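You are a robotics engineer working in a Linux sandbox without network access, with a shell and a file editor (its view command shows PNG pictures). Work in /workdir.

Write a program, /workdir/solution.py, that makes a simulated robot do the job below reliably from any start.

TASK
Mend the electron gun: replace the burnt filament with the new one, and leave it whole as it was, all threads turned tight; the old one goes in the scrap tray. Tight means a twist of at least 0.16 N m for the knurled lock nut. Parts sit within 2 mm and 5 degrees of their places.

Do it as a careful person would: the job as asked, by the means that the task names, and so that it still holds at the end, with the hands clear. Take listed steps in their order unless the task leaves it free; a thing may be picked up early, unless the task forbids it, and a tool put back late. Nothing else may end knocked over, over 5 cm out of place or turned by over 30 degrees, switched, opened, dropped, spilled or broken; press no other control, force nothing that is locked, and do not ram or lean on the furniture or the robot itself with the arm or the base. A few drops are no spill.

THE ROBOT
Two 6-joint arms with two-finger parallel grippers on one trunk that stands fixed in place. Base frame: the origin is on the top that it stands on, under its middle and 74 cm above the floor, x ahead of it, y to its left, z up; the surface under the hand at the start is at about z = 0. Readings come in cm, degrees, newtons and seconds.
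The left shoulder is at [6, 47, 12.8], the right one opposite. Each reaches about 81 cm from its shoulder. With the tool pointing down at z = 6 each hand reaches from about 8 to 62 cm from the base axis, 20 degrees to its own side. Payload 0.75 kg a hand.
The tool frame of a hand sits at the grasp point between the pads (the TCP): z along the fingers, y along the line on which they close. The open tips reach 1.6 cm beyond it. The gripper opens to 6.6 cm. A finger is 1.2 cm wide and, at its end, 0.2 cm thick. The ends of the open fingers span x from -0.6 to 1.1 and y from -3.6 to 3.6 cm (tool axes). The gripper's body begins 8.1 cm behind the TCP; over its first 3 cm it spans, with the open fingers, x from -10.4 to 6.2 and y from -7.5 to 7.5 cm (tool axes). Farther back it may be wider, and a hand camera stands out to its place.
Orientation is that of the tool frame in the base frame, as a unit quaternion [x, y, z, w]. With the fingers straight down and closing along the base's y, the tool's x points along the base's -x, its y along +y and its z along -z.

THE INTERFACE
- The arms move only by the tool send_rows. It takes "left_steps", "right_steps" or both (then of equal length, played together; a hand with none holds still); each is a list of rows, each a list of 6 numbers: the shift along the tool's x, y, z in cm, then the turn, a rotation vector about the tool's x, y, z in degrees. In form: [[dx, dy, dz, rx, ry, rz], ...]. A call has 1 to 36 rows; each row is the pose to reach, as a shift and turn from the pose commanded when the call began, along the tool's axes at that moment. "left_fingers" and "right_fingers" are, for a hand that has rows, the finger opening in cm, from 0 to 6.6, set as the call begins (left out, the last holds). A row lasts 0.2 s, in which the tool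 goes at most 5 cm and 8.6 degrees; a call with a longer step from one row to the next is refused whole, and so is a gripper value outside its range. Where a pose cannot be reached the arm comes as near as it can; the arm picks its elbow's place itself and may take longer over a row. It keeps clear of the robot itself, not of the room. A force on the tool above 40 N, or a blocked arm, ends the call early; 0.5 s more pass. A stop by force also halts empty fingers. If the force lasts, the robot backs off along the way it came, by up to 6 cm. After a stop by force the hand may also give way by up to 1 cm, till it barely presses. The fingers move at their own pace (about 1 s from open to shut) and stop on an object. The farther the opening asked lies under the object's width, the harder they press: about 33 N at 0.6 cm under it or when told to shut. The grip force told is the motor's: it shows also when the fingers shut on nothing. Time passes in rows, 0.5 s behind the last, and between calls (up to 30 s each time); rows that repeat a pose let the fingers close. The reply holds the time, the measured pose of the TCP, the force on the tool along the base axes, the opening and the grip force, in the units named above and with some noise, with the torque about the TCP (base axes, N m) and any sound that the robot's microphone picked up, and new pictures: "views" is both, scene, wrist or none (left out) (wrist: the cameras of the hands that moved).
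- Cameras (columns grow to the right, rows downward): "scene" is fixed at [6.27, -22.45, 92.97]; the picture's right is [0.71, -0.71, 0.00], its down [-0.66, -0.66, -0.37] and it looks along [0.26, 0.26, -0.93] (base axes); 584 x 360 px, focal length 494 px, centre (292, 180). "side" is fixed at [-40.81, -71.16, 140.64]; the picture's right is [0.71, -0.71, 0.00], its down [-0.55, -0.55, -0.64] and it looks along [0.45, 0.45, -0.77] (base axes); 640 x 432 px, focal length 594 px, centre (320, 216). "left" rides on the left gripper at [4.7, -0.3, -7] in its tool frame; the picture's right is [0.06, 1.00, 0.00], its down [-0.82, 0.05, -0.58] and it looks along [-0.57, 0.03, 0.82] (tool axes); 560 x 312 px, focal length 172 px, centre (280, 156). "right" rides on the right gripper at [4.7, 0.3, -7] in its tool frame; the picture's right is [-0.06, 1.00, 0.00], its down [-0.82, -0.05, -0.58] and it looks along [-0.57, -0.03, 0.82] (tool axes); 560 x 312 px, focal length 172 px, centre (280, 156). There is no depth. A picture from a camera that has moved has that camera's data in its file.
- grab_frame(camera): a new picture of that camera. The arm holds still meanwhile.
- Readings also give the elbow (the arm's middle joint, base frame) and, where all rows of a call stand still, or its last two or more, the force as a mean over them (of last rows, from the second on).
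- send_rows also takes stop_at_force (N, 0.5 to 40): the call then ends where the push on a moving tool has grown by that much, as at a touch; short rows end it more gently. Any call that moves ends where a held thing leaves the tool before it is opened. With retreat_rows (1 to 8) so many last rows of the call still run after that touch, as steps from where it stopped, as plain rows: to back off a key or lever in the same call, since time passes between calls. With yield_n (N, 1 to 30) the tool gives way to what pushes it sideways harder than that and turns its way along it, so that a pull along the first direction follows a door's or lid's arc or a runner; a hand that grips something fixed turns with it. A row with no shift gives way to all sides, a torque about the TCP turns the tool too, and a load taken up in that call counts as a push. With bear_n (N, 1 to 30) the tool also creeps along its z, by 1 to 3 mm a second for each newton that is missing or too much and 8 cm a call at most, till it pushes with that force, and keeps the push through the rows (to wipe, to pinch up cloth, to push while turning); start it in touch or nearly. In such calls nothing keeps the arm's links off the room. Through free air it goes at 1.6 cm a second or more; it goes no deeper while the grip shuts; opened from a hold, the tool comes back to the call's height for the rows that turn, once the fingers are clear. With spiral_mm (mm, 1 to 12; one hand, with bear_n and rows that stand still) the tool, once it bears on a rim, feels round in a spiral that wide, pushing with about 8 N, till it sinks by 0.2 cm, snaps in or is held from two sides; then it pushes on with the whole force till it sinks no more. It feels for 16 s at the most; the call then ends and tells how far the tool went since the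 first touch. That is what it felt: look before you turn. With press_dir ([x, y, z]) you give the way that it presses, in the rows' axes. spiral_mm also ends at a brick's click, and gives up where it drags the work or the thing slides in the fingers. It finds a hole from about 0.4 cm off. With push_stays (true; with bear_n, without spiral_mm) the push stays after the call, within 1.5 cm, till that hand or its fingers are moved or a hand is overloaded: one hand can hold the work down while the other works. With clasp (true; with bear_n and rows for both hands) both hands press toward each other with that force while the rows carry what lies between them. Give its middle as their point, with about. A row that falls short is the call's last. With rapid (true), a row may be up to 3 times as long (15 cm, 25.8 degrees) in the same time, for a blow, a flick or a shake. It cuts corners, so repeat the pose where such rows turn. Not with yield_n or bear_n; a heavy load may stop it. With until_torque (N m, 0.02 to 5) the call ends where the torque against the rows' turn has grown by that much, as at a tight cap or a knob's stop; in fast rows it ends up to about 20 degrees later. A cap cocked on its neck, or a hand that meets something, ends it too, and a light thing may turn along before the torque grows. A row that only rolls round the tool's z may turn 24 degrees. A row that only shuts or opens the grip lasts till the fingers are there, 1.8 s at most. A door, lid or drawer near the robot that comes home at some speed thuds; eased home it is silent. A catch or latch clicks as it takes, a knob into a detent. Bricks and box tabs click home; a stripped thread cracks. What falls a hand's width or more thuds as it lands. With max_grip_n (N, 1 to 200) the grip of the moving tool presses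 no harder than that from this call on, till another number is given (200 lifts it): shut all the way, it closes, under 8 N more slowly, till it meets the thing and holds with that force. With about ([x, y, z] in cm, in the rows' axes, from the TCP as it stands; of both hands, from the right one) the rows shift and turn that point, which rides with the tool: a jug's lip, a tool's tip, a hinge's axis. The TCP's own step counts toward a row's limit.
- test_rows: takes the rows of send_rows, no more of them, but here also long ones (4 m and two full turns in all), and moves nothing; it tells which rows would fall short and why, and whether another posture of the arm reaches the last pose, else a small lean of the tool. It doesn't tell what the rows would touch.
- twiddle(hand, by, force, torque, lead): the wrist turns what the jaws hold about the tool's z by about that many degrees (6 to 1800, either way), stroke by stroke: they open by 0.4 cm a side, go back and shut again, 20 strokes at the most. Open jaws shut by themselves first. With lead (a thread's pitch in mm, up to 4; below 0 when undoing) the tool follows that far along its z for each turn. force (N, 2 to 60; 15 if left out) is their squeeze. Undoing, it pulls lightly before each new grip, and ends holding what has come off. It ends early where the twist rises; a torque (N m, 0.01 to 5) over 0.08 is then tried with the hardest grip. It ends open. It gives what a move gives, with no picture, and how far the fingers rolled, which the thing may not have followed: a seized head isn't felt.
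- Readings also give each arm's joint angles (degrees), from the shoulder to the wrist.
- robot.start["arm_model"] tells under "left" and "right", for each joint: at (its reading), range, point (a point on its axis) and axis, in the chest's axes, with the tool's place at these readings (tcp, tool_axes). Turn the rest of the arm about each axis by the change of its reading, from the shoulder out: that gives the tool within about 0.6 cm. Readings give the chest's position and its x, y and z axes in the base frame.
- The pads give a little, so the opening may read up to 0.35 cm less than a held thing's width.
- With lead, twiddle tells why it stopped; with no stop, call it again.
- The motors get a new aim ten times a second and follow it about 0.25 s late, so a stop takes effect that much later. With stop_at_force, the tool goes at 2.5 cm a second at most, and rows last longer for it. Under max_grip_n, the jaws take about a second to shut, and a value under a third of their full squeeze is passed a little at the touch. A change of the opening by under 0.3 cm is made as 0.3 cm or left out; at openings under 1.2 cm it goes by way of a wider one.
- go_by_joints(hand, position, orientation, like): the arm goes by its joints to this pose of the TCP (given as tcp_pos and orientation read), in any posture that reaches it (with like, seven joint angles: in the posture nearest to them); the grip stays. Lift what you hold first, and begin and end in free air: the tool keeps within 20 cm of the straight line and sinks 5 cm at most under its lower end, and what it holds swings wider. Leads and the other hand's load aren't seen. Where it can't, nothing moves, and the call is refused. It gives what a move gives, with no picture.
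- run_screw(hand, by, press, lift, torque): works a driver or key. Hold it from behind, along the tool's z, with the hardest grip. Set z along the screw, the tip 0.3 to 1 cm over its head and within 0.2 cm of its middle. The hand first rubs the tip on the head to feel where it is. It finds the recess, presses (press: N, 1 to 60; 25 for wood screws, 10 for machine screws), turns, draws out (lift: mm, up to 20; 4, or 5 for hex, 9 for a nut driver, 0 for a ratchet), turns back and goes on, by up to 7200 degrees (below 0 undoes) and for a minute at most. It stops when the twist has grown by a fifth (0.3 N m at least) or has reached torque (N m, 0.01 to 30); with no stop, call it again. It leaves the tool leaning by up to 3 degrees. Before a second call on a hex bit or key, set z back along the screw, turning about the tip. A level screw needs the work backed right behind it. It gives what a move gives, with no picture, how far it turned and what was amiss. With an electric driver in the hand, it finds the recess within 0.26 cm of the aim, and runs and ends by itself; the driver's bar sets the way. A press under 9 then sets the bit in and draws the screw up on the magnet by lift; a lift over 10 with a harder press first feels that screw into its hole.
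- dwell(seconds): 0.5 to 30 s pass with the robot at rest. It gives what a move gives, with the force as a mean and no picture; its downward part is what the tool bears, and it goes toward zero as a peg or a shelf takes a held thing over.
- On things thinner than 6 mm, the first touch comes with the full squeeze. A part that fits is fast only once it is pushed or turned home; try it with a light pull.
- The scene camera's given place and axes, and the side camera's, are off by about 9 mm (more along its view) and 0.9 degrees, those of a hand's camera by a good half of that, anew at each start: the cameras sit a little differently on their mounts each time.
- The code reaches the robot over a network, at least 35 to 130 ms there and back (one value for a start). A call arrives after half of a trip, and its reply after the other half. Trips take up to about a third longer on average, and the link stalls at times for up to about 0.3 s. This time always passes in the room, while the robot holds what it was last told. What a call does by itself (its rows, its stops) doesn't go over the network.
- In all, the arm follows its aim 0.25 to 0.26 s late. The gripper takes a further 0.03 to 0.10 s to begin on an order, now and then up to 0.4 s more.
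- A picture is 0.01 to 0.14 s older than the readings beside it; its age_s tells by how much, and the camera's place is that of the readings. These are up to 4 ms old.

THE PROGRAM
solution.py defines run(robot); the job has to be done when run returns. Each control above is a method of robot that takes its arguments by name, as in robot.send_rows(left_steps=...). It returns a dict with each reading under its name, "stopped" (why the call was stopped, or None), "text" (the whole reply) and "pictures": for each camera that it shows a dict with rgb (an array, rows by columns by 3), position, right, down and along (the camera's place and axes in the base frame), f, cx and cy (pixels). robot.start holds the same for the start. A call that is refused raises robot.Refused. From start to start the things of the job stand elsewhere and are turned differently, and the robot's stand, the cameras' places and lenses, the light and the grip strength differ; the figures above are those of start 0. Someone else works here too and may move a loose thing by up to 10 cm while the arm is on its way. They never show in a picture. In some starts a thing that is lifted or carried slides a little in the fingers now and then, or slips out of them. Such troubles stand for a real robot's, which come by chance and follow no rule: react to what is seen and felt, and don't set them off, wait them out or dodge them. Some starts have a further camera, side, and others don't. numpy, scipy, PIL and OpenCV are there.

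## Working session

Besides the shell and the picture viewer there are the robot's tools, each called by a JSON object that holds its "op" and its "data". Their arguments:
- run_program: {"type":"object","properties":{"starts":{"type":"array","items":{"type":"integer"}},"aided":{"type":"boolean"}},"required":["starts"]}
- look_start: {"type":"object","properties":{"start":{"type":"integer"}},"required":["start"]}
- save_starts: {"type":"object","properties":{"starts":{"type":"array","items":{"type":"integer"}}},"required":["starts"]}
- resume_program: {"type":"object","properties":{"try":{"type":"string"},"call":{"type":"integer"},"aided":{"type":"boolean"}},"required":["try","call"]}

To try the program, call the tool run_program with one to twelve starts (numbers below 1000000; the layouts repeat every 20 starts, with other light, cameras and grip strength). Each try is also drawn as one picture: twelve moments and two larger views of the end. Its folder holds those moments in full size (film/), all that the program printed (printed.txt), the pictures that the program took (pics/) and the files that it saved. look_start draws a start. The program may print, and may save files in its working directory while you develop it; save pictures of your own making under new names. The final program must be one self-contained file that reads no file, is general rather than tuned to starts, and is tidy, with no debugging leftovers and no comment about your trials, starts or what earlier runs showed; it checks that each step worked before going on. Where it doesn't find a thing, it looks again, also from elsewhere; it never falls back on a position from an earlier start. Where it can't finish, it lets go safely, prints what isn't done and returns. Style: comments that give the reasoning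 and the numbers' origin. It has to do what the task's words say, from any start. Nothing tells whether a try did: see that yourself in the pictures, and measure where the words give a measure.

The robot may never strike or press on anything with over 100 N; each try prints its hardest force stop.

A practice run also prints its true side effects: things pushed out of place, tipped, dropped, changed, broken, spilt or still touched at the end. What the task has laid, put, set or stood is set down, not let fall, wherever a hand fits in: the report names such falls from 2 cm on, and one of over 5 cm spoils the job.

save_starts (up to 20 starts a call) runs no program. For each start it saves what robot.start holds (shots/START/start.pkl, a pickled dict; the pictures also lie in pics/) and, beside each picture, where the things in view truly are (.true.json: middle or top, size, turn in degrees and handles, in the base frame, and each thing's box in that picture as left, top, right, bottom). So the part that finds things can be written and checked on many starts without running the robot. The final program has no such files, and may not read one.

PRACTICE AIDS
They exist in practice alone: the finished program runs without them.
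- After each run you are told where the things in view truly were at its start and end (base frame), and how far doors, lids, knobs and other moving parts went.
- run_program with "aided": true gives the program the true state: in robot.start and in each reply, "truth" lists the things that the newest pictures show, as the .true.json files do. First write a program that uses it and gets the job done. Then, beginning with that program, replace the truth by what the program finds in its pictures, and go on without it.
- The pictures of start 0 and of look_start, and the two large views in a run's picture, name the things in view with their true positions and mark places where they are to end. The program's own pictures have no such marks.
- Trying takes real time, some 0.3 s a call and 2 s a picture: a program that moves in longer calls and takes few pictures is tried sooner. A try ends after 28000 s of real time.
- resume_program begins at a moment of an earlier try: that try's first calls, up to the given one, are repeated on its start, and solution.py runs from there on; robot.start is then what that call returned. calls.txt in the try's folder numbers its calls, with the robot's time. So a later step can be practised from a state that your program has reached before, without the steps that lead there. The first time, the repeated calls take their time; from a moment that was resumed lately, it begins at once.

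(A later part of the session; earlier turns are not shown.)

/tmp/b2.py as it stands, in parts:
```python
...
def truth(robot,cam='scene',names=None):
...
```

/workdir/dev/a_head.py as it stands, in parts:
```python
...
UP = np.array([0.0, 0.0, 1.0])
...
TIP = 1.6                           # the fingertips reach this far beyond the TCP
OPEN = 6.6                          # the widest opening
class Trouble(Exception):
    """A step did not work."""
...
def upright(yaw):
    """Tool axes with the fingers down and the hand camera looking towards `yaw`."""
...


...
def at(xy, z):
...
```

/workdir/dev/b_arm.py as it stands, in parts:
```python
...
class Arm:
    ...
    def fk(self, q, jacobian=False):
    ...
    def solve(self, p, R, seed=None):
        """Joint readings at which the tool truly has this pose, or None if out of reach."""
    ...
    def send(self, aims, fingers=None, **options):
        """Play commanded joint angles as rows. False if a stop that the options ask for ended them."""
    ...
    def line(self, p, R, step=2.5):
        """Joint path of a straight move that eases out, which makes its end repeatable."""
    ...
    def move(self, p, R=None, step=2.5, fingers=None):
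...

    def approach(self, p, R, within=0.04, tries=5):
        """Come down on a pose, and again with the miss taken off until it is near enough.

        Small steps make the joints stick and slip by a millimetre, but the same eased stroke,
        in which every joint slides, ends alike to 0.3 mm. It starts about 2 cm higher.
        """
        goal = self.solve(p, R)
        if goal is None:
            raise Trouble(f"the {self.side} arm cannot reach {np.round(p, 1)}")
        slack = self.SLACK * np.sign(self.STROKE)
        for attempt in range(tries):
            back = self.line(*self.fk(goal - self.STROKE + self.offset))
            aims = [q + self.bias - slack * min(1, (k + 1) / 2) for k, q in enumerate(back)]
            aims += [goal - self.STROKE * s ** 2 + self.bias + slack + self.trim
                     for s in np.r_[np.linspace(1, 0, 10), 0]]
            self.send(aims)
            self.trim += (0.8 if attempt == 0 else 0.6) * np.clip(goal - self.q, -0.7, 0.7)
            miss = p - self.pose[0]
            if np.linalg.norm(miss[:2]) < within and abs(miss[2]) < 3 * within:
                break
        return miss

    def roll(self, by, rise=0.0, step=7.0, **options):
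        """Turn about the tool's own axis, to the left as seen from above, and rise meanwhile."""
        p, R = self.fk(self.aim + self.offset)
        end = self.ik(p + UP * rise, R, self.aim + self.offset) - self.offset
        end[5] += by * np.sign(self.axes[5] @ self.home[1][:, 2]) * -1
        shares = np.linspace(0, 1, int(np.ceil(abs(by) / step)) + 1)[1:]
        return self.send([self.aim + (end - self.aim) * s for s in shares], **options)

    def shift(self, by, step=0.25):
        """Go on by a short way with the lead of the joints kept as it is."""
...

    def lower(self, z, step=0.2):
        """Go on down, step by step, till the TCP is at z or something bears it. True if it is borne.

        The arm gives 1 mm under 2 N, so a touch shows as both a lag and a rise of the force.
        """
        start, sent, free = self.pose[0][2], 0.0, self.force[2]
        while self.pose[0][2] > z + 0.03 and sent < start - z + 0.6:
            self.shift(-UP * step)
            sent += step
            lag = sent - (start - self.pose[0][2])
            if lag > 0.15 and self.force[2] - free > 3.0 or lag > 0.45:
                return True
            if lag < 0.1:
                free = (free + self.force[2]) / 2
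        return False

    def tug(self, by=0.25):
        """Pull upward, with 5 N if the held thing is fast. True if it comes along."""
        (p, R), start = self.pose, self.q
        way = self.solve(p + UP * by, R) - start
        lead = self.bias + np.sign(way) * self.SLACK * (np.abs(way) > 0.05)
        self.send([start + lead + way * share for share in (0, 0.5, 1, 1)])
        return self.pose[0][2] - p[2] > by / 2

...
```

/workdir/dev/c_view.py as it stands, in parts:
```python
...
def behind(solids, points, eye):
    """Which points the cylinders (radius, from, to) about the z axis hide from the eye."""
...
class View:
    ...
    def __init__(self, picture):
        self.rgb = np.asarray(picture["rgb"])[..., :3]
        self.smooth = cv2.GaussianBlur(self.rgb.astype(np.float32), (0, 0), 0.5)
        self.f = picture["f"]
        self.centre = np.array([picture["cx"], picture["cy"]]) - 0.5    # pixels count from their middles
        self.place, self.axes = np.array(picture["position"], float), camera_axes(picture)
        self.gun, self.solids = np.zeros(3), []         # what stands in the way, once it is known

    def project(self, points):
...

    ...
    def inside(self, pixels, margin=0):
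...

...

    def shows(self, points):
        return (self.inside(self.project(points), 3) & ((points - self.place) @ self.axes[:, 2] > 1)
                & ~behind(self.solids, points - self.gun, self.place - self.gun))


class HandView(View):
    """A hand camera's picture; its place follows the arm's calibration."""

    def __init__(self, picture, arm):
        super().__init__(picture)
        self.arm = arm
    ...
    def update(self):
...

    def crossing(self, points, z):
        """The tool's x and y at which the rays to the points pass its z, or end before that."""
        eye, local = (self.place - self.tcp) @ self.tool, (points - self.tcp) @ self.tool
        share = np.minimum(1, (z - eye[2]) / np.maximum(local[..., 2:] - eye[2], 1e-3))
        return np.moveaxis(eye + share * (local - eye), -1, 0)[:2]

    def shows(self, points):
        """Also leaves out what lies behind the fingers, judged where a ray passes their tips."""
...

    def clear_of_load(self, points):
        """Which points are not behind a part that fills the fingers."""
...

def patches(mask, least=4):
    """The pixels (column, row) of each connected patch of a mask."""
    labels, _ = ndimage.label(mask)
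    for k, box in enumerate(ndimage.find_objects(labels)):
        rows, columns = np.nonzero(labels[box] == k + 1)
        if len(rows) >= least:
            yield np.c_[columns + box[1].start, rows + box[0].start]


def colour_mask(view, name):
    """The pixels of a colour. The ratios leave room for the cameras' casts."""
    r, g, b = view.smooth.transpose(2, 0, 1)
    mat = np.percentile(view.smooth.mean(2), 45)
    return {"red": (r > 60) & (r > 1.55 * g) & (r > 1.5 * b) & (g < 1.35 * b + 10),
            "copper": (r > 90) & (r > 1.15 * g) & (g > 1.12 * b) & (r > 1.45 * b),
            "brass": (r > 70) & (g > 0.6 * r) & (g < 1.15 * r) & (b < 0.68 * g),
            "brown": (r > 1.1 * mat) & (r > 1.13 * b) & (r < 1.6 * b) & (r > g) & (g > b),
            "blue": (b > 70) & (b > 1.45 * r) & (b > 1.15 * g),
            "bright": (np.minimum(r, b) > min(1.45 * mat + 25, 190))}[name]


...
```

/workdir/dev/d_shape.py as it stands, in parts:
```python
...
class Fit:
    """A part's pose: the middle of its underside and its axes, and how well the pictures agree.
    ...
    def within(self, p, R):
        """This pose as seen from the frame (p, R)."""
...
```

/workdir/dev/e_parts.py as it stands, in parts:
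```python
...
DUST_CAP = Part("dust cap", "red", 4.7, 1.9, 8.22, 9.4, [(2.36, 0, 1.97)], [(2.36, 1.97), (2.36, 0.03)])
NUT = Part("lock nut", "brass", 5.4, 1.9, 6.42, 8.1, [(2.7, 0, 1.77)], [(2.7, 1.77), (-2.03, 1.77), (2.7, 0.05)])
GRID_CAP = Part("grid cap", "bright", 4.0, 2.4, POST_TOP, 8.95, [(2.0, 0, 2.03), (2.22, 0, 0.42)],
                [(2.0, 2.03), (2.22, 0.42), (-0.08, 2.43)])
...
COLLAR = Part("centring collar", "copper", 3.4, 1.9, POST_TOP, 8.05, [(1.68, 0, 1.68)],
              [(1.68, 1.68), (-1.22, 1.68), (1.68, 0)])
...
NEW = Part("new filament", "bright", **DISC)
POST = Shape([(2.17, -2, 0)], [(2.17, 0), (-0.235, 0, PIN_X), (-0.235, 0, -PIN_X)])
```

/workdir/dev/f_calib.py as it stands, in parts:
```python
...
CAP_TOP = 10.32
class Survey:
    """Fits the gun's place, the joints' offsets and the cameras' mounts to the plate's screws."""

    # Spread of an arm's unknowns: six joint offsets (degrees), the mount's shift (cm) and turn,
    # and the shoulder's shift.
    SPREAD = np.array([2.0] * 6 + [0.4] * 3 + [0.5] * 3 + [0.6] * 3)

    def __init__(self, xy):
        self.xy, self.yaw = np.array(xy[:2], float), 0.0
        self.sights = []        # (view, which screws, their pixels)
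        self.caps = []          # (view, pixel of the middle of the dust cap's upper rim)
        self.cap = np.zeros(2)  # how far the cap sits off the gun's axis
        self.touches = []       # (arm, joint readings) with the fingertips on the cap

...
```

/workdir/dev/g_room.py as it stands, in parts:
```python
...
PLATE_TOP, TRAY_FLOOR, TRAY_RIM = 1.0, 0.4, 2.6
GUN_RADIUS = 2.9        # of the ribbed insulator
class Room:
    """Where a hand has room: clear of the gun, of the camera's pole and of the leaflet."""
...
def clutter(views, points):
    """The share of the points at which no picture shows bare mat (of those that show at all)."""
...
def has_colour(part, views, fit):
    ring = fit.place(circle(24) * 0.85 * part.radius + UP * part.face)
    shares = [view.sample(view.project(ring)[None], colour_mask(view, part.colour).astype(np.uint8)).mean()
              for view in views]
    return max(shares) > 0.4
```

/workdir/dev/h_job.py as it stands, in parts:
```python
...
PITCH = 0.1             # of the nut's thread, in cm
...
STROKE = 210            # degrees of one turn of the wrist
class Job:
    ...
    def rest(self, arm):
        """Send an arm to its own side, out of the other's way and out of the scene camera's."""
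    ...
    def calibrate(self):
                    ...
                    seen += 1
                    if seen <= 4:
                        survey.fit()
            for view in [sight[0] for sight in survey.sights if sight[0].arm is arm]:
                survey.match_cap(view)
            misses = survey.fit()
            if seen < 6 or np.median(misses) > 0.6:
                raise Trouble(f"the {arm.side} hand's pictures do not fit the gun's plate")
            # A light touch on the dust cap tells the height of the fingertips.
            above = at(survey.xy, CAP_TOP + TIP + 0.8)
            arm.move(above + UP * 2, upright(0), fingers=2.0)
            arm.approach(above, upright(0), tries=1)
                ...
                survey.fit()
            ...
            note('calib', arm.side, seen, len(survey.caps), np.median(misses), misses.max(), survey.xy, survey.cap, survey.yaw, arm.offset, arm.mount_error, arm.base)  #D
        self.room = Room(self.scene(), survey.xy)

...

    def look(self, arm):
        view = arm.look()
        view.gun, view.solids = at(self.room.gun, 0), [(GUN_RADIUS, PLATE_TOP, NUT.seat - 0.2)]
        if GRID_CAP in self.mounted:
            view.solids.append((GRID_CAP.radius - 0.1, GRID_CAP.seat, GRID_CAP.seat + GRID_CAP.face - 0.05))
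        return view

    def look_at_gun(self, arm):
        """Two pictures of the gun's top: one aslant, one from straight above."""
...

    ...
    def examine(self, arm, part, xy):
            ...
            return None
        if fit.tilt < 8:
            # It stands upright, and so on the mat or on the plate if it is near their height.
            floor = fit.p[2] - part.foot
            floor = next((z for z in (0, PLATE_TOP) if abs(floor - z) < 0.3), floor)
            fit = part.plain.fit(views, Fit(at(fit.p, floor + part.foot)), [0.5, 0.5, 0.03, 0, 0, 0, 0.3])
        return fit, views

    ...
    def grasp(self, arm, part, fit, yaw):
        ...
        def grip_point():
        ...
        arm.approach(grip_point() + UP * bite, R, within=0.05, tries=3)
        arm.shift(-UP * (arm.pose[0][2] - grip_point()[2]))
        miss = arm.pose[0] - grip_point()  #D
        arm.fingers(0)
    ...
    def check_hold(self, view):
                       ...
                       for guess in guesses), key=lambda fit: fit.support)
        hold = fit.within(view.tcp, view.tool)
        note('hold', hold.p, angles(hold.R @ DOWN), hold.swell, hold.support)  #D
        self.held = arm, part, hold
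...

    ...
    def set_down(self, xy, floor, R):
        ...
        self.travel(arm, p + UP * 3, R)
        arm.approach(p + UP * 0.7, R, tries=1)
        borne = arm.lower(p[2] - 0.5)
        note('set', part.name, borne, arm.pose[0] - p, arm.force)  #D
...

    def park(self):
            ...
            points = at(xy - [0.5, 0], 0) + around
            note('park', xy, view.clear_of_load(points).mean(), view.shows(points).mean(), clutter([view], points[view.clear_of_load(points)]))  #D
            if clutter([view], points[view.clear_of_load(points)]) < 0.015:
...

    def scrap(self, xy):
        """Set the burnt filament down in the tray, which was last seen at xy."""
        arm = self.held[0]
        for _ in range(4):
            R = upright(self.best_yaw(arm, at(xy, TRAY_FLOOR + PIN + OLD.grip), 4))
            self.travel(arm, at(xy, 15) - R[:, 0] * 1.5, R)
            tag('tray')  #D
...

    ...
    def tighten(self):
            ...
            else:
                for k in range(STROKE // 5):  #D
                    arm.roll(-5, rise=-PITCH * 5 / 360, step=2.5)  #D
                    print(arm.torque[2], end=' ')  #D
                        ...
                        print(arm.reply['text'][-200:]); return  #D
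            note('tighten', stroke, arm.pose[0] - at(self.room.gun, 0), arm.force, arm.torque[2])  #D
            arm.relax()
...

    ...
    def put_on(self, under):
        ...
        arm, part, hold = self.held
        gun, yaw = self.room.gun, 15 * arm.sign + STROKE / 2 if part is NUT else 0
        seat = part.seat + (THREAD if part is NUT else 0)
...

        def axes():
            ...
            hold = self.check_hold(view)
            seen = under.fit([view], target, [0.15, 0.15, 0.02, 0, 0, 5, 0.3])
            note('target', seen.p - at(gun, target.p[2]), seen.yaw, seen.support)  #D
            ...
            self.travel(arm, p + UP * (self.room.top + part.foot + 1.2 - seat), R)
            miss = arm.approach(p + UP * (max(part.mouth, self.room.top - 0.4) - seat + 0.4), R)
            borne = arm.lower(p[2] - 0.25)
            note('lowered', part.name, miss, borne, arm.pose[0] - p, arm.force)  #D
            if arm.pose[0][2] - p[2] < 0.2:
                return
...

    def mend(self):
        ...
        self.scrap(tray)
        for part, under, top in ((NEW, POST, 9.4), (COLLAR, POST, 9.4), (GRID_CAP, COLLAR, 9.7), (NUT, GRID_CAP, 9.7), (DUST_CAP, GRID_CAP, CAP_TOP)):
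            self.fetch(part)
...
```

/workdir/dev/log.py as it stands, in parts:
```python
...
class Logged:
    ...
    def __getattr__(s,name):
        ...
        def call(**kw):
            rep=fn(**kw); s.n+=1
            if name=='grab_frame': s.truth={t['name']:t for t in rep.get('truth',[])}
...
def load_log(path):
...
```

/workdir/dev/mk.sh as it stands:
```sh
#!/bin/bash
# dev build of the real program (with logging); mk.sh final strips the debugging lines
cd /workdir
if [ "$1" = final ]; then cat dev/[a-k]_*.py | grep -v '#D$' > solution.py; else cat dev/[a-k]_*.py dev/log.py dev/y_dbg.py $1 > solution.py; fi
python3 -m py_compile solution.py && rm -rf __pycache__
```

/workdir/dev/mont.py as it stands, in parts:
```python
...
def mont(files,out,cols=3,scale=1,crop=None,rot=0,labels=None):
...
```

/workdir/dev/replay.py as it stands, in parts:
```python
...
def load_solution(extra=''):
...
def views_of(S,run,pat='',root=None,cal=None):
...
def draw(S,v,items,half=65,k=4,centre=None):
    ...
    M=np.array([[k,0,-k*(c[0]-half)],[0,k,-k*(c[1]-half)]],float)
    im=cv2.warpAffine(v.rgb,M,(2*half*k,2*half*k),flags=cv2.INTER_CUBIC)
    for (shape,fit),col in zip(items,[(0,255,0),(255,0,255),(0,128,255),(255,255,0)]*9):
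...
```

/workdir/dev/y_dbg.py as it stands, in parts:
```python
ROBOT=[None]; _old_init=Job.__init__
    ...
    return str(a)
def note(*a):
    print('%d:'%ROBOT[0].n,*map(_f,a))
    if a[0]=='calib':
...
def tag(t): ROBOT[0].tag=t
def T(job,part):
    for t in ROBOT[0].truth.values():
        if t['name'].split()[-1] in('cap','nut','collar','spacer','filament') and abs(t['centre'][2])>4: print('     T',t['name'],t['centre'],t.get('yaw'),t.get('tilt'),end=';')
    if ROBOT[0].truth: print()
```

```bash
cd /workdir/dev
python3 - <<'E'
def sub(f,a,b,n=1):
    s=open(f).read(); assert s.count(a)>=1,(f,a); open(f,'w').write(s.replace(a,b) if n==0 else s.replace(a,b,n))
s=open('b_arm.py').read()
a=s.index('    def approach('); b=s.index('    def roll(')
s=s[:a]+'''    def sinking(self):
        """The turn of the shoulder alone that sinks the tool by 1 cm (and tips it by about a degree)."""
        return -np.eye(6)[1] / self.fk(self.q, True)[2][2, 1]

    def approach(self, p, R, above=0.0, within=0.04, tries=8):
        """Come to rest where the shoulder alone can sink the tool by `above` cm onto a pose.

        Small steps make the joints stick and slip by a millimetre, but the same eased stroke,
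        in which every joint slides, ends alike to 0.3 mm. It starts about 2 cm higher, and is
        repeated with the miss taken off until that is small enough.
        """
        goal = self.solve(p, R)
        if goal is None:
            raise Trouble(f"the {self.side} arm cannot reach {np.round(p, 1)}")
        start = goal - above * self.sinking()
        slack = self.SLACK * np.sign(self.STROKE)
        for attempt in range(tries):
            back = self.line(*self.fk(start - self.STROKE + self.offset))
            aims = [q + self.bias - slack * min(1, (k + 1) / 2) for k, q in enumerate(back)]
            aims += [start - self.STROKE * s ** 2 + self.bias + slack + self.trim
                     for s in np.r_[np.linspace(1, 0, 10), 0]]
            self.send(aims)
            self.trim += (0.8 if attempt == 0 else 0.5) * np.clip(start - self.q, -0.7, 0.7)
            miss = self.landing(p[2]) - p
            if np.linalg.norm(miss) < within and abs(self.q[1] - start[1]) < 0.3:
                break
        self.tries = attempt + 1  #D
        return miss

    def landing(self, z):
        """Where the shoulder alone would bring the TCP at the height z."""
        return self.fk(self.q + self.offset + self.sinking() * (self.pose[0][2] - z))[0]

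'''+s[b:]
a=s.index('    def lower('); b=s.index('    def tug(')
s=s[:a]+'''    def lower(self, z, step=0.15):
        """Sink till the TCP is at z or something bears it. True if it is borne.

        Only the shoulder moves; friction holds the other joints, so the tool doesn't jitter
        sideways. The arm gives 1 mm under 2 N, so a touch shows as a lag and a rise of the force.
        """
        start, down, sent, free = self.pose[0][2], self.sinking(), 0.0, None
        aim = np.where(down != 0, self.aim, self.q + self.bias)
        self.send([aim] * 2)
        self.log = []  #D
        while self.pose[0][2] > z + 0.03 and sent < start - z + 0.8:
            free = self.force[2] if free is None else free
            sent += step
            self.send([aim + down * (sent - step * share) for share in (0.4, 0, 0)])
            lag = sent - (start - self.pose[0][2])
            self.log.append((self.pose[0][2], lag, self.force[2]))  #D
            if lag > 0.2 and self.force[2] - free > 3.0 or lag > 0.55:
                return True
            if lag < 0.1:
                free = (free + self.force[2]) / 2
        return False

'''+s[b:]
open('b_arm.py','w').write(s)

sub('c_view.py',"        self.gun, self.solids = np.zeros(3), []         # what stands in the way, once it is known","        self.blocks = []        # (pose, solids) of what is known to stand in the way")
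sub('c_view.py','''        return (self.inside(self.project(points), 3) & ((points - self.place) @ self.axes[:, 2] > 1)
                & ~behind(self.solids, points - self.gun, self.place - self.gun))''','''        shows = self.inside(self.project(points), 3) & ((points - self.place) @ self.axes[:, 2] > 1)
        for pose, solids in self.blocks:
            shows &= ~behind(solids, (points - pose.p) @ pose.R, (self.place - pose.p) @ pose.R)
        return shows''')
s=open('c_view.py').read()
a=s.index('    def crossing('); b=s.index('def patches(')
s=s[:a]+'''    def shows(self, points):
        """Also leaves out what lies behind the fingers, judged where a ray passes their tips."""
        eye, local = (self.place - self.tcp) @ self.tool, (points - self.tcp) @ self.tool
        share = np.minimum(1, (TIP + 0.2 - eye[2]) / np.maximum(local[..., 2:] - eye[2], 1e-3))
        x, y, _ = np.moveaxis(eye + share * (local - eye), -1, 0)
        y = np.abs(y) - self.width / 2
        return super().shows(points) & ((y < -0.08) | (x > 0.9 + 0.15 * y))


'''+s[b:]
open('c_view.py','w').write(s)

s=open('h_job.py').read()
a=s.index('    def look(self, arm):'); b=s.index('    def look_at_gun')
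s=s[:a]+'''    def look(self, arm):
        view, solids = arm.look(), [(GUN_RADIUS, PLATE_TOP, NUT.seat - 0.2)]
        if GRID_CAP in self.mounted:
            solids.append((GRID_CAP.radius - 0.15, GRID_CAP.seat, GRID_CAP.seat + GRID_CAP.face - 0.1))
        view.blocks.append((Fit(at(self.room.gun, 0)), solids))
        return view

'''+s[b:]
a=s.index("            # A light touch on the dust cap"); b=s.index("        self.room = Room(")
s=s[:a]+'''        # A light touch on the dust cap tells the height of the fingertips. It may shift the cap,
        # so it comes after all the pictures.
        for arm in (self.right, self.left):
            self.rest(self.left if arm is self.right else self.right)
            self.resting.discard(arm)
            touch = at(survey.xy, CAP_TOP + TIP)
            arm.move(touch + UP * 3, upright(0), fingers=2.0)
            arm.approach(touch, upright(0), above=0.8, tries=1)
            if arm.lower(touch[2] - 0.8):
                note('touch', arm.pose[0] - touch, np.array(arm.log[-4:]))  #D
                survey.touches.append((arm, arm.q.copy()))
            arm.move(touch + UP * 3, fingers=OPEN)
        misses = survey.fit()
        for arm in (self.right, self.left):  #D
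            note('calib', arm.side, len(survey.sights), len(survey.caps), np.median(misses), misses.max(), survey.xy, survey.cap, survey.yaw, arm.offset, arm.mount_error, arm.base)  #D
'''+s[b:]
s=s.replace('''        if fit.tilt < 8:
            # It stands upright, and so on the mat or on the plate if it is near their height.
            floor = fit.p[2] - part.foot
            floor = next((z for z in (0, PLATE_TOP) if abs(floor - z) < 0.3), floor)
            fit = part.plain.fit(views, Fit(at(fit.p, floor + part.foot)), [0.5, 0.5, 0.03, 0, 0, 0, 0.3])
''','''        if fit.tilt < 8:
            fit = part.plain.fit(views, Fit(fit.p), [0.5, 0.5, 0.5, 0, 0, 0, 0.3])
            note('upright', fit.p, fit.support, fit.swell)  #D
''')
s=s.replace('''        arm.shift(-UP * (arm.pose[0][2] - grip_point()[2]))
''','''        arm.shift(-UP * (arm.pose[0][2] - grip_point()[2] - 0.2))
        arm.lower(grip_point()[2] + 0.05)
''')
s=s.replace('''        hold = fit.within(view.tcp, view.tool)
        note('hold',''','''        view.blocks.append((fit, [(part.radius + 0.35, -0.1, part.height)]))
        hold = fit.within(view.tcp, view.tool)
        note('hold',''')
s=s.replace("arm.approach(p + UP * 0.7, R, tries=1)\n        borne = arm.lower(p[2] - 0.5)","arm.approach(p, R, above=0.7, tries=1)\n        borne = arm.lower(p[2] - 0.6)")
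s=s.replace("view.clear_of_load(points).mean(), view.shows(points).mean(), clutter([view], points[view.clear_of_load(points)]))","view.shows(points).mean(), clutter([view], points))").replace("points[view.clear_of_load(points)]","points")
s=s.replace("gun, yaw = self.room.gun, 15 * arm.sign + STROKE / 2 if part is NUT else 0","gun, yaw = self.room.gun, 0")
s=s.replace('''            miss = arm.approach(p + UP * (max(part.mouth, self.room.top - 0.4) - seat + 0.4), R)
            borne = arm.lower(p[2] - 0.25)
            note('lowered', part.name, miss, borne, arm.pose[0] - p, arm.force)  #D
''','''            miss = arm.approach(p + UP * (part.mouth - seat), R, above=max(0, self.room.top - 0.4 - part.mouth) + 0.4)
            borne = arm.lower(p[2] - 0.25)
            note('lowered', part.name, miss, arm.tries, borne, arm.pose[0] - p, arm.force)  #D
            print('      ', *('%.2f/%.2f/%.1f' % (a - p[2], b, c) for a, b, c in arm.log))  #D
''')
s=s.replace("(COLLAR, POST, 9.4)","(COLLAR, NEW, 9.4)")
s=s.replace("seen = under.fit([view], target,","seen = getattr(under, 'plain', under).fit([view], target,")
s=s.replace("""        arm = self.held[0]
        for stroke in range(16):
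            if stroke < 6:
                arm.roll(-STROKE, rise=-PITCH * STROKE / 360)""","""        arm = self.held[0]
        for stroke in range(16):
            if stroke < 7:
                arm.roll(-STROKE if stroke else -90, rise=-PITCH * STROKE / 360)""")
open('h_job.py','w').write(s)
sub('e_parts.py','5.4, 1.9, 6.42, 8.1,','5.4, 1.9, 6.42, 8.0,')
sub('f_calib.py','[0.6] * 3)','[0.5] * 3)')
sub('g_room.py','''    return max(shares) > 0.4''','''    return max(shares) > 0.4''')

open('y_dbg.py','a').write('''
def _snap():
    if len(ROBOT)<2 or not hasattr(ROBOT[1],'mounted'): return None
    j=ROBOT[1]; d={k:v for k,v in j.__dict__.items() if k not in('robot','survey')}
    import io; b=io.BytesIO(); P=pickle.Pickler(b)
    def pid(o):
        if isinstance(o,Part): return ('part',o.name)
        if isinstance(o,Logged): return ('robot',)
        if isinstance(o,(Arm,Room,Fit)): return None
    names={id(v):k for k,v in globals().items() if isinstance(v,Shape)}
    def enc(o):
        if id(o) in names: return ('$g',names[id(o)])
        if isinstance(o,Arm): return ('$a',o.side)
        if isinstance(o,Fit): return ('$f',o.__dict__)
        if isinstance(o,Room): return ('$r',{k:(v.astype('f2') if k=='to_paper' else enc(v)) for k,v in o.__dict__.items()})
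        if isinstance(o,dict): return ('$d',[(enc(k),enc(v)) for k,v in o.items()])
        if isinstance(o,(list,set,tuple)): return ('$'+type(o).__name__,[enc(v) for v in o])
        return ('$',o)
    return dict(job=enc(d),arms={A.side:{k:v for k,v in A.__dict__.items() if k not in('robot','reply')} for A in(j.left,j.right)},sv=j.survey and (j.survey.xy,j.survey.yaw))
Logged.snap=staticmethod(_snap)
def resume(robot,run,n):
    snaps=load_log(f'/workdir/runs/{run}/snap.pkl'); st=[s for k,s in snaps if k==n][0]
    now=robot.start; robot.start=pickle.load(open(f'/workdir/runs/{run}/log.pkl','rb'))[2]
    j=Job(robot); robot.n=n
    for A in (j.left,j.right): A.__dict__.update(st['arms'][A.side])
    def dec(o):
        t,v=o
        if t=='$g': return globals()[v]
        if t=='$a': return getattr(j,v)
        if t=='$f': f=Fit.__new__(Fit); f.__dict__.update(v); return f
        if t=='$r': r=Room.__new__(Room); r.__dict__.update({k:(x.astype(float) if k=='to_paper' else dec(x)) for k,x in v.items()}); return r
        if t=='$d': return {dec(k):dec(x) for k,x in v}
        if t=='$': return v
        return dict(list=list,set=set,tuple=tuple)[t[1:]](dec(x) for x in v)
    j.__dict__.update(dec(st['job'])); j.survey=Survey(st['sv'][0]); j.survey.yaw=st['sv'][1]
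    return j
''')
sub('log.py',"            rep=fn(**kw); s.n+=1","            pickle.dump((s.n,s.snap()),s.g); s.g.flush()\n            rep=fn(**kw); s.n+=1")
sub('log.py',"s.n=0;","s.g=open('snap.pkl','wb'); s.n=0;")
E
cd ..; python3 - <<'E'
import sys; sys.path.insert(0,'/workdir/dev')
from replay import *
from mont import mont
S=load_solution(); np=S.np
ims=[]
for run in ('017_start0','017_start1'):
    vs=[v for v in views_of(S,run,'gun') if v.arm.side=='left'][:2]
    for v in vs:
        c=v.project(S.at([22.6,-.5],8)).astype(int); ims.append(v.rgb[max(0,c[1]-50):c[1]+50,c[0]-50:c[0]+50].copy())
        print(np.percentile(v.smooth.mean(2),45), v.smooth[c[1]-3,c[0]+12])
mont(ims,'/tmp/m.png',4,3)
E
```

```text
74.64987 [63.01 50.97 41.79]
70.754005 [104.55  90.28  78.39]
79.673256 [125.94 114.76 121.83]
79.46874 [139.18 127.91 135.27]
```

View /tmp/m.png

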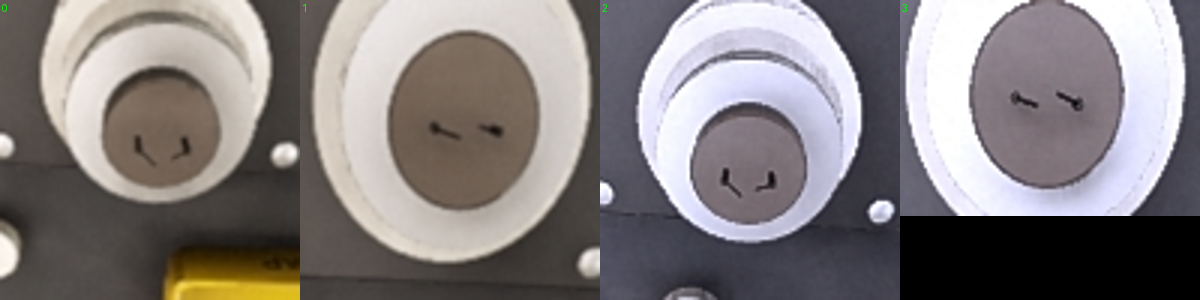

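```bash
cd /workdir; ls shots | tr '\n' ' '; python3 - <<'E'
import sys,pickle; sys.path.insert(0,'/workdir/dev')
import numpy as np
from mont import mont
ims=[]
for s in range(20):
    st=pickle.load(open(f'shots/{s}/start.pkl','rb')); out=[]
    for c in ('scene','left','right'):
        a=st['pictures'][c]['rgb'][...,:3].astype(float).reshape(-1,3); g=a.mean(1); m=(g>35)&(g<150)
        gain=np.median(a[m]/g[m,None],0); out.append('%s %s %3.0f'%(c,gain.round(2),np.percentile(g,45)))
        if c=='right' and s<12: ims.append(np.clip(st['pictures'][c]['rgb'][...,:3]/gain,0,255).astype('u1'))
    print(s,*out)
mont(ims,'/tmp/m.png',4,.55)
E
```

```text
0 1 10 11 12 13 14 15 16 17 18 19 2 3 4 5 6 7 8 9 0 scene [1.05 1.   0.96]  57 left [1.06 0.99 0.95]  53 right [1.02 1.   0.98]  65
1 scene [1.07 0.99 0.94] 102 left [0.94 0.94 1.12]  82 right [1.05 0.99 0.96]  60
2 scene [1.06 0.97 0.97]  89 left [0.99 0.97 1.04]  68 right [1.02 0.98 1.  ]  70
3 scene [1.09 0.99 0.92]  60 left [1.06 1.   0.94]  66 right [1.15 0.97 0.88]  53
4 scene [0.95 1.02 1.03]  79 left [1.01 1.01 0.98]  77 right [1.03 1.02 0.95]  62
5 scene [1.   0.99 1.01]  78 left [1.03 0.97 1.  ]  89 right [1.04 1.   0.97]  73
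6 scene [1.01 0.99 0.99]  58 left [1.01 1.   0.99]  58 right [1.03 1.   0.97]  63
7 scene [0.95 0.99 1.06]  63 left [1.01 0.99 1.01]  54 right [0.98 0.99 1.03]  50
8 scene [1.09 0.99 0.93]  64 left [1.08 1.   0.92]  53 right [1.06 0.99 0.96]  53
9 scene [0.92 1.   1.08]  65 left [0.96 1.01 1.04]  71 right [0.9  1.01 1.09]  88
10 scene [1.03 0.99 0.98]  72 left [1.04 0.99 0.97]  67 right [1.05 0.99 0.97]  80
11 scene [1.01 1.02 0.97]  69 left [1.02 1.01 0.97]  78 right [1.03 1.01 0.96]  72
12 scene [0.98 1.   1.02] 108 left [1.   0.99 1.01]  58 right [1.   0.99 1.02]  64
13 scene [1.07 1.   0.93]  79 left [1.04 1.01 0.95]  68 right [1.05 1.01 0.94] 106
14 scene [1.06 0.99 0.94]  58 left [1.04 0.99 0.97]  80 right [1.07 1.   0.94]  59
15 scene [1.1  0.98 0.93]  48 left [1.06 1.   0.95]  69 right [1.05 1.   0.95]  73
16 scene [0.98 0.99 1.03]  54 left [0.96 1.   1.05]  60 right [1.01 1.   1.01]  54
17 scene [1.05 0.99 0.96]  89 left [1.04 0.99 0.97]  69 right [1.02 0.99 0.99]  83
18 scene [1.   0.99 1.01]  71 left [1. 1. 1.]  82 right [0.99 1.   1.01]  70
19 scene [0.97 1.   1.03]  93 left [0.94 1.   1.06]  79 right [0.96 1.01 1.04]  91
```

View /tmp/m.png

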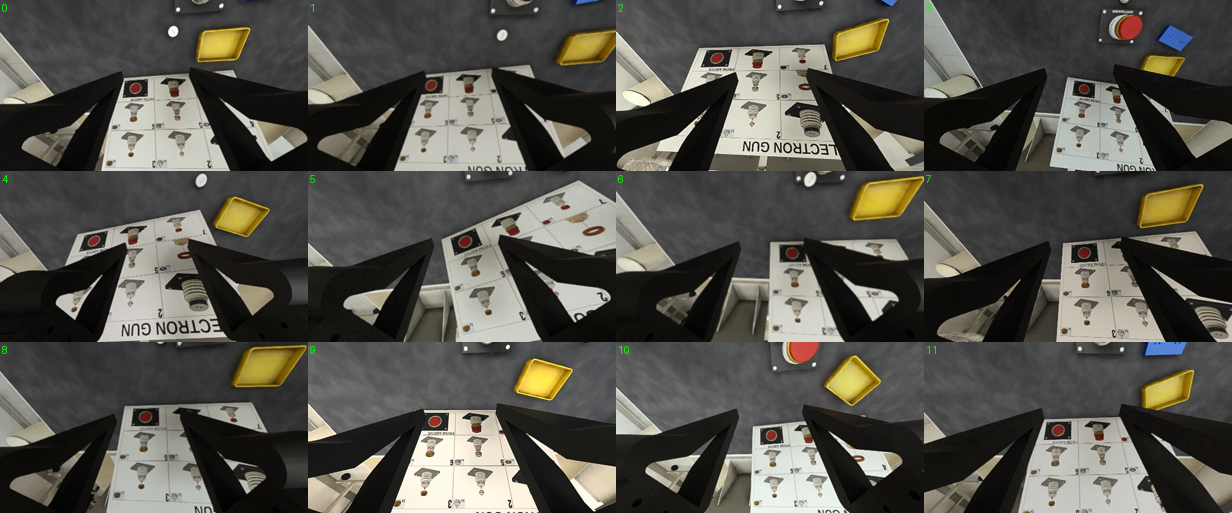

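```bash
cd /workdir/dev; python3 - <<'E'
def sub(f,a,b,n=1):
    s=open(f).read(); assert s.count(a)>=1,(f,a); open(f,'w').write(s.replace(a,b) if n==0 else s.replace(a,b,n))
sub('c_view.py','''        self.rgb = np.asarray(picture["rgb"])[..., :3]
        self.smooth = cv2.GaussianBlur(self.rgb.astype(np.float32), (0, 0), 0.5)
''','''        rgb = np.asarray(picture["rgb"], np.float32)[..., :3]
        # Most of the middle tones are the grey mat, so their median tells the colour cast.
        middle = rgb[np.abs(rgb.mean(2) - 90) < 58][::7]
        self.rgb = rgb / np.median(middle / middle.mean(1, keepdims=True), axis=0)
        self.smooth = cv2.GaussianBlur(self.rgb, (0, 0), 0.5)
''')
sub('c_view.py','(r > 1.13 * b) & (r < 1.6 * b)','(r > 1.1 * b) & (r < 1.5 * b)')
sub('replay.py','cv2.warpAffine(v.rgb,','cv2.warpAffine(np.clip(v.rgb,0,255).astype("u1"),')
s=open('y_dbg.py').read()
s=s.replace("def note(*a):\n    print('%d:'%ROBOT[0].n,*map(_f,a))","_NF=open('notes.txt','w')\ndef note(*a):\n    print('%d:'%ROBOT[0].n,*map(_f,a),file=_NF,flush=True)")
a=s.index('def T(job,part)'); b=s.index('def _snap')
s=s[:a]+'''def T(job,part):
    out=['%s %s y%s t%s;'%(t['name'].split()[-1],t['centre'],t.get('yaw'),t.get('tilt')) for t in ROBOT[0].truth.values() if t['name'].split()[-1] in('cap','nut','collar','spacer','filament') and abs(t['centre'][2])>4]
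    if out: note('  T',*out)

'''+s[b:]
open('y_dbg.py','w').write(s)
sub('h_job.py',"print('      ', *(","note('      ', *(")
s=open('h_job.py').read()
a=s.index("            else:\n                for k in range(STROKE // 5)"); b=s.index("            note('tighten'")
s=s[:a]+'''            else:
                out = []  #D
                for k in range(STROKE // 10):  #D
                    done = not arm.roll(-10, rise=-PITCH * 10 / 360, step=1, until_torque=0.25)  #D
                    out.append(arm.torque[2])  #D
                    if done:  #D
                        note('tight', stroke, k, np.array(out), arm.reply['stopped']); return  #D
'''+s[b:]
open('h_job.py','w').write(s)
E
cd ..; dev/mk.sh
```

```text
(no output)
```

{"op": "run_program", "data": {"starts": [1,2,3,6], "aided": true}}

```text
start 1: the program crashed; ended at 1115 s after 589 calls; force stops 0; side effects: eg grid is still touched; picture: runs/018_start1/film.png
truly, at the start (base frame, cm): new filament middle [32.3, -2.4, 1.5], turned -5.0 degrees; dust cap middle [23.0, -0.5, 9.3], turned -90.0 degrees; knurled lock nut middle [23.0, -0.5, 7.3], turned -90.0 degrees; scrap top [36.0, 22.6, 0.4], turned -84.0 degrees; leaflet middle [53.5, -10.6, 13.3], turned -84.0 degrees; filament holder middle [23.1, 17.3, 0.8], turned -82.0 degrees; scrap tray middle [36.0, 22.6, 1.3], turned -84.0 degrees
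truly, at the end (base frame, cm): new filament middle [23.0, -0.5, 7.9], turned 90.0 degrees; grid cap middle [23.0, -0.5, 8.5], turned 113.0 degrees; dust cap middle [21.6, -13.5, 1.1], turned -90.0 degrees; knurled lock nut middle [23.0, -0.5, 7.3], turned 125.0 degrees; burnt filament middle [36.5, 22.1, 1.9], turned -88.0 degrees; scrap top [36.0, 22.6, 0.4], turned -84.0 degrees; filament holder middle [23.1, 17.3, 0.8], turned -82.0 degrees; scrap tray middle [36.0, 22.6, 1.3], turned -84.0 degrees; leaflet middle [53.5, -10.6, 13.3], turned -84.0 degrees; curing box door middle [45.7, 73.9, 25.2], turned to 0.0 degrees (shut 0.0, open 110.0); curing box middle [35.1, 77.0, 24.5], turned 90.0 degrees
truly, parts that move: curing box door turns from 0 (shut) to 110 (open) degrees: 0 at the start, 0 to 0 on the way, 0 at the end
Traceback (most recent call last):
  File "solution.py", line 1297, in run
    Job(robot).mend()
    ~~~~~~~~~~~~~~~^^
  File "solution.py", line 1286, in mend
    self.tighten()
    ~~~~~~~~~~~~^^
  File "solution.py", line 1202, in tighten
    done = not arm.roll(-10, rise=-PITCH * 10 / 360, step=1, until_torque=0.25)  #D
               ~~~~~~~~^^^^^^^^^^^^^^^^^^^^^^^^^^^^^^^^^^^^^^^^^^^^^^^^^^^^^^^^
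  File "solution.py", line 239, in roll
    return self.send([self.aim + (end - self.aim) * s for s in shares], **options)
           ~~~~~~~~~^^^^^^^^^^^^^^^^^^^^^^^^^^^^^^^^^^^^^^^^^^^^^^^^^^^^^^^^^^^^^^
  File "solution.py", line 155, in send
    raise Dropped(f"the part left the {self.side} hand")
<run_path>.Dropped: the part left the right hand

start 2: the program crashed; ended at 573 s after 312 calls; force stops 0; side effects: none; picture: runs/018_start2/film.png
truly, at the start (base frame, cm): new filament middle [9.1, 3.9, 1.5], turned 164.0 degrees; dust cap middle [18.0, -0.5, 9.3], turned -90.0 degrees; knurled lock nut middle [18.0, -0.5, 7.3], turned -90.0 degrees; scrap top [31.4, 17.1, 0.4], turned -76.0 degrees; leaflet middle [41.1, -12.7, 13.3], turned -91.0 degrees; scrap tray middle [31.4, 17.1, 1.3], turned -76.0 degrees; filament holder middle [19.7, 18.4, 0.8], turned -114.0 degrees
truly, at the end (base frame, cm): new filament middle [7.4, 11.2, 1.3], turned -178.0 degrees; centring collar middle [16.6, -21.0, 0.8], turned -91.0 degrees; copper spacer middle [16.6, -20.9, 1.4], turned -91.0 degrees; grid cap middle [9.1, -13.5, 1.2], turned -94.0 degrees; dust cap middle [16.6, -13.5, 1.1], turned -90.0 degrees; knurled lock nut middle [23.8, -14.9, 0.9], turned 166.0 degrees; burnt filament middle [31.2, 16.8, 1.9], turned -89.0 degrees; scrap top [31.4, 17.1, 0.4], turned -76.0 degrees; filament holder middle [19.7, 18.4, 0.8], turned -114.0 degrees; scrap tray middle [31.4, 17.1, 1.3], turned -76.0 degrees; leaflet middle [41.1, -12.7, 13.3], turned -91.0 degrees
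truly, parts that move: curing box door turns from 0 (shut) to 110 (open) degrees: 0 at the start, 0 to 0 on the way, 0 at the end
Traceback (most recent call last):
  File "solution.py", line 1297, in run
    Job(robot).mend()
    ~~~~~~~~~~~~~~~^^
  File "solution.py", line 1282, in mend
    self.fetch(part)
    ~~~~~~~~~~^^^^^^
  File "solution.py", line 1117, in fetch
    self.grasp(arm, part, fit, self.best_yaw(arm, middle + UP * (part.grip - part.face / 2), opening, cost))
    ~~~~~~~~~~^^^^^^^^^^^^^^^^^^^^^^^^^^^^^^^^^^^^^^^^^^^^^^^^^^^^^^^^^^^^^^^^^^^^^^^^^^^^^^^^^^^^^^^^^^^^^^
  File "solution.py", line 1054, in grasp
    raise Trouble(f"the {part.name} is no longer where it was")
<run_path>.Trouble: the new filament is no longer where it was

start 3: the program crashed; ended at 718 s after 370 calls; force stops 0; side effects: none; picture: runs/018_start3/film.png
truly, at the start (base frame, cm): new filament middle [15.7, -0.7, 1.3], turned 89.0 degrees; dust cap middle [23.0, -0.5, 9.3], turned -90.0 degrees; knurled lock nut middle [23.0, -0.5, 7.3], turned -90.0 degrees; scrap top [35.0, 17.4, 0.4], turned -90.0 degrees; scrap tray middle [35.0, 17.4, 1.3], turned -90.0 degrees; filament holder middle [25.3, 17.7, 0.8], turned -109.0 degrees; leaflet middle [53.5, 2.8, 13.3], turned -96.0 degrees
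truly, at the end (base frame, cm): new filament middle [23.0, -0.5, 7.9], turned 89.0 degrees; centring collar middle [21.9, -20.9, 0.8], turned -90.0 degrees; copper spacer middle [22.0, -20.9, 1.4], turned -90.0 degrees; grid cap middle [14.5, -13.6, 1.2], turned -97.0 degrees; dust cap middle [21.6, -13.4, 1.1], turned -91.0 degrees; knurled lock nut middle [29.0, -13.5, 0.9], turned 166.0 degrees; burnt filament middle [35.4, 17.1, 1.9], turned -90.0 degrees; scrap top [34.9, 17.4, 0.4], turned -90.0 degrees; filament holder middle [25.3, 17.7, 0.8], turned -109.0 degrees; scrap tray middle [34.9, 17.4, 1.3], turned -90.0 degrees; leaflet middle [53.5, 2.8, 13.3], turned -96.0 degrees; curing box door middle [45.7, 73.9, 25.2], turned to 0.0 degrees (shut 0.0, open 110.0); curing box middle [35.1, 77.0, 24.5], turned 90.0 degrees
truly, parts that move: curing box door turns from 0 (shut) to 110 (open) degrees: 0 at the start, 0 to 0 on the way, 0 at the end
Traceback (most recent call last):
  File "solution.py", line 1297, in run
    Job(robot).mend()
    ~~~~~~~~~~~~~~~^^
  File "solution.py", line 1282, in mend
    self.fetch(part)
    ~~~~~~~~~~^^^^^^
  File "solution.py", line 1119, in fetch
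    self.lift(arm, 3.5)
    ~~~~~~~~~^^^^^^^^^^
  File "solution.py", line 1079, in lift
    arm.move(p + UP * by, R, step=0.5)
    ~~~~~~~~^^^^^^^^^^^^^^^^^^^^^^^^^^
  File "solution.py", line 198, in move
    self.track(self.line(np.asarray(p, float), self.pose[1] if R is None else R, step), fingers)
    ~~~~~~~~~~^^^^^^^^^^^^^^^^^^^^^^^^^^^^^^^^^^^^^^^^^^^^^^^^^^^^^^^^^^^^^^^^^^^^^^^^^^^^^^^^^^
  File "solution.py", line 173, in track
    self.send(aims + aims[-1:], fingers)
    ~~~~~~~~~^^^^^^^^^^^^^^^^^^^^^^^^^^^
  File "solution.py", line 155, in send
    raise Dropped(f"the part left the {self.side} hand")
<run_path>.Dropped: the part left the right hand

start 6: the program crashed; ended at 1044 s after 552 calls; force stops 0; side effects: none; picture: runs/018_start6/film.png
truly, at the start (base frame, cm): new filament middle [27.1, -3.3, 2.5], turned -25.0 degrees; dust cap middle [23.0, -0.5, 9.3], turned -90.0 degrees; knurled lock nut middle [23.0, -0.5, 7.3], turned -90.0 degrees; scrap top [31.8, 16.3, 0.4], turned -85.0 degrees; scrap tray middle [31.8, 16.3, 1.3], turned -85.0 degrees; filament holder middle [21.8, 19.6, 0.8], turned -95.0 degrees; leaflet middle [53.7, 8.4, 13.3], turned -88.0 degrees
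truly, at the end (base frame, cm): new filament middle [23.0, -0.5, 7.9], turned 90.0 degrees; centring collar middle [23.1, -0.5, 8.0], turned -84.0 degrees; copper spacer middle [23.1, -0.5, 8.7], turned -84.0 degrees; grid cap middle [23.1, -0.5, 8.5], turned 116.0 degrees; dust cap middle [21.7, -13.5, 1.1], turned -91.0 degrees; knurled lock nut middle [28.5, -13.3, 0.9], turned 136.0 degrees; burnt filament middle [31.7, 15.9, 1.9], turned -90.0 degrees; scrap top [31.8, 16.3, 0.4], turned -85.0 degrees; scrap tray middle [31.8, 16.3, 1.3], turned -85.0 degrees; filament holder middle [21.8, 19.6, 0.8], turned -95.0 degrees; leaflet middle [53.7, 8.4, 13.3], turned -88.0 degrees
Traceback (most recent call last):
  File "solution.py", line 1297, in run
    Job(robot).mend()
    ~~~~~~~~~~~~~~~^^
  File "solution.py", line 1282, in mend
    self.fetch(part)
    ~~~~~~~~~~^^^^^^
  File "solution.py", line 1119, in fetch
    self.lift(arm, 3.5)
    ~~~~~~~~~^^^^^^^^^^
  File "solution.py", line 1079, in lift
    arm.move(p + UP * by, R, step=0.5)
    ~~~~~~~~^^^^^^^^^^^^^^^^^^^^^^^^^^
  File "solution.py", line 198, in move
    self.track(self.line(np.asarray(p, float), self.pose[1] if R is None else R, step), fingers)
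    ~~~~~~~~~~^^^^^^^^^^^^^^^^^^^^^^^^^^^^^^^^^^^^^^^^^^^^^^^^^^^^^^^^^^^^^^^^^^^^^^^^^^^^^^^^^^
  File "solution.py", line 173, in track
    self.send(aims + aims[-1:], fingers)
    ~~~~~~~~~^^^^^^^^^^^^^^^^^^^^^^^^^^^
  File "solution.py", line 155, in send
    raise Dropped(f"the part left the {self.side} hand")
<run_path>.Dropped: the part left the right hand
```

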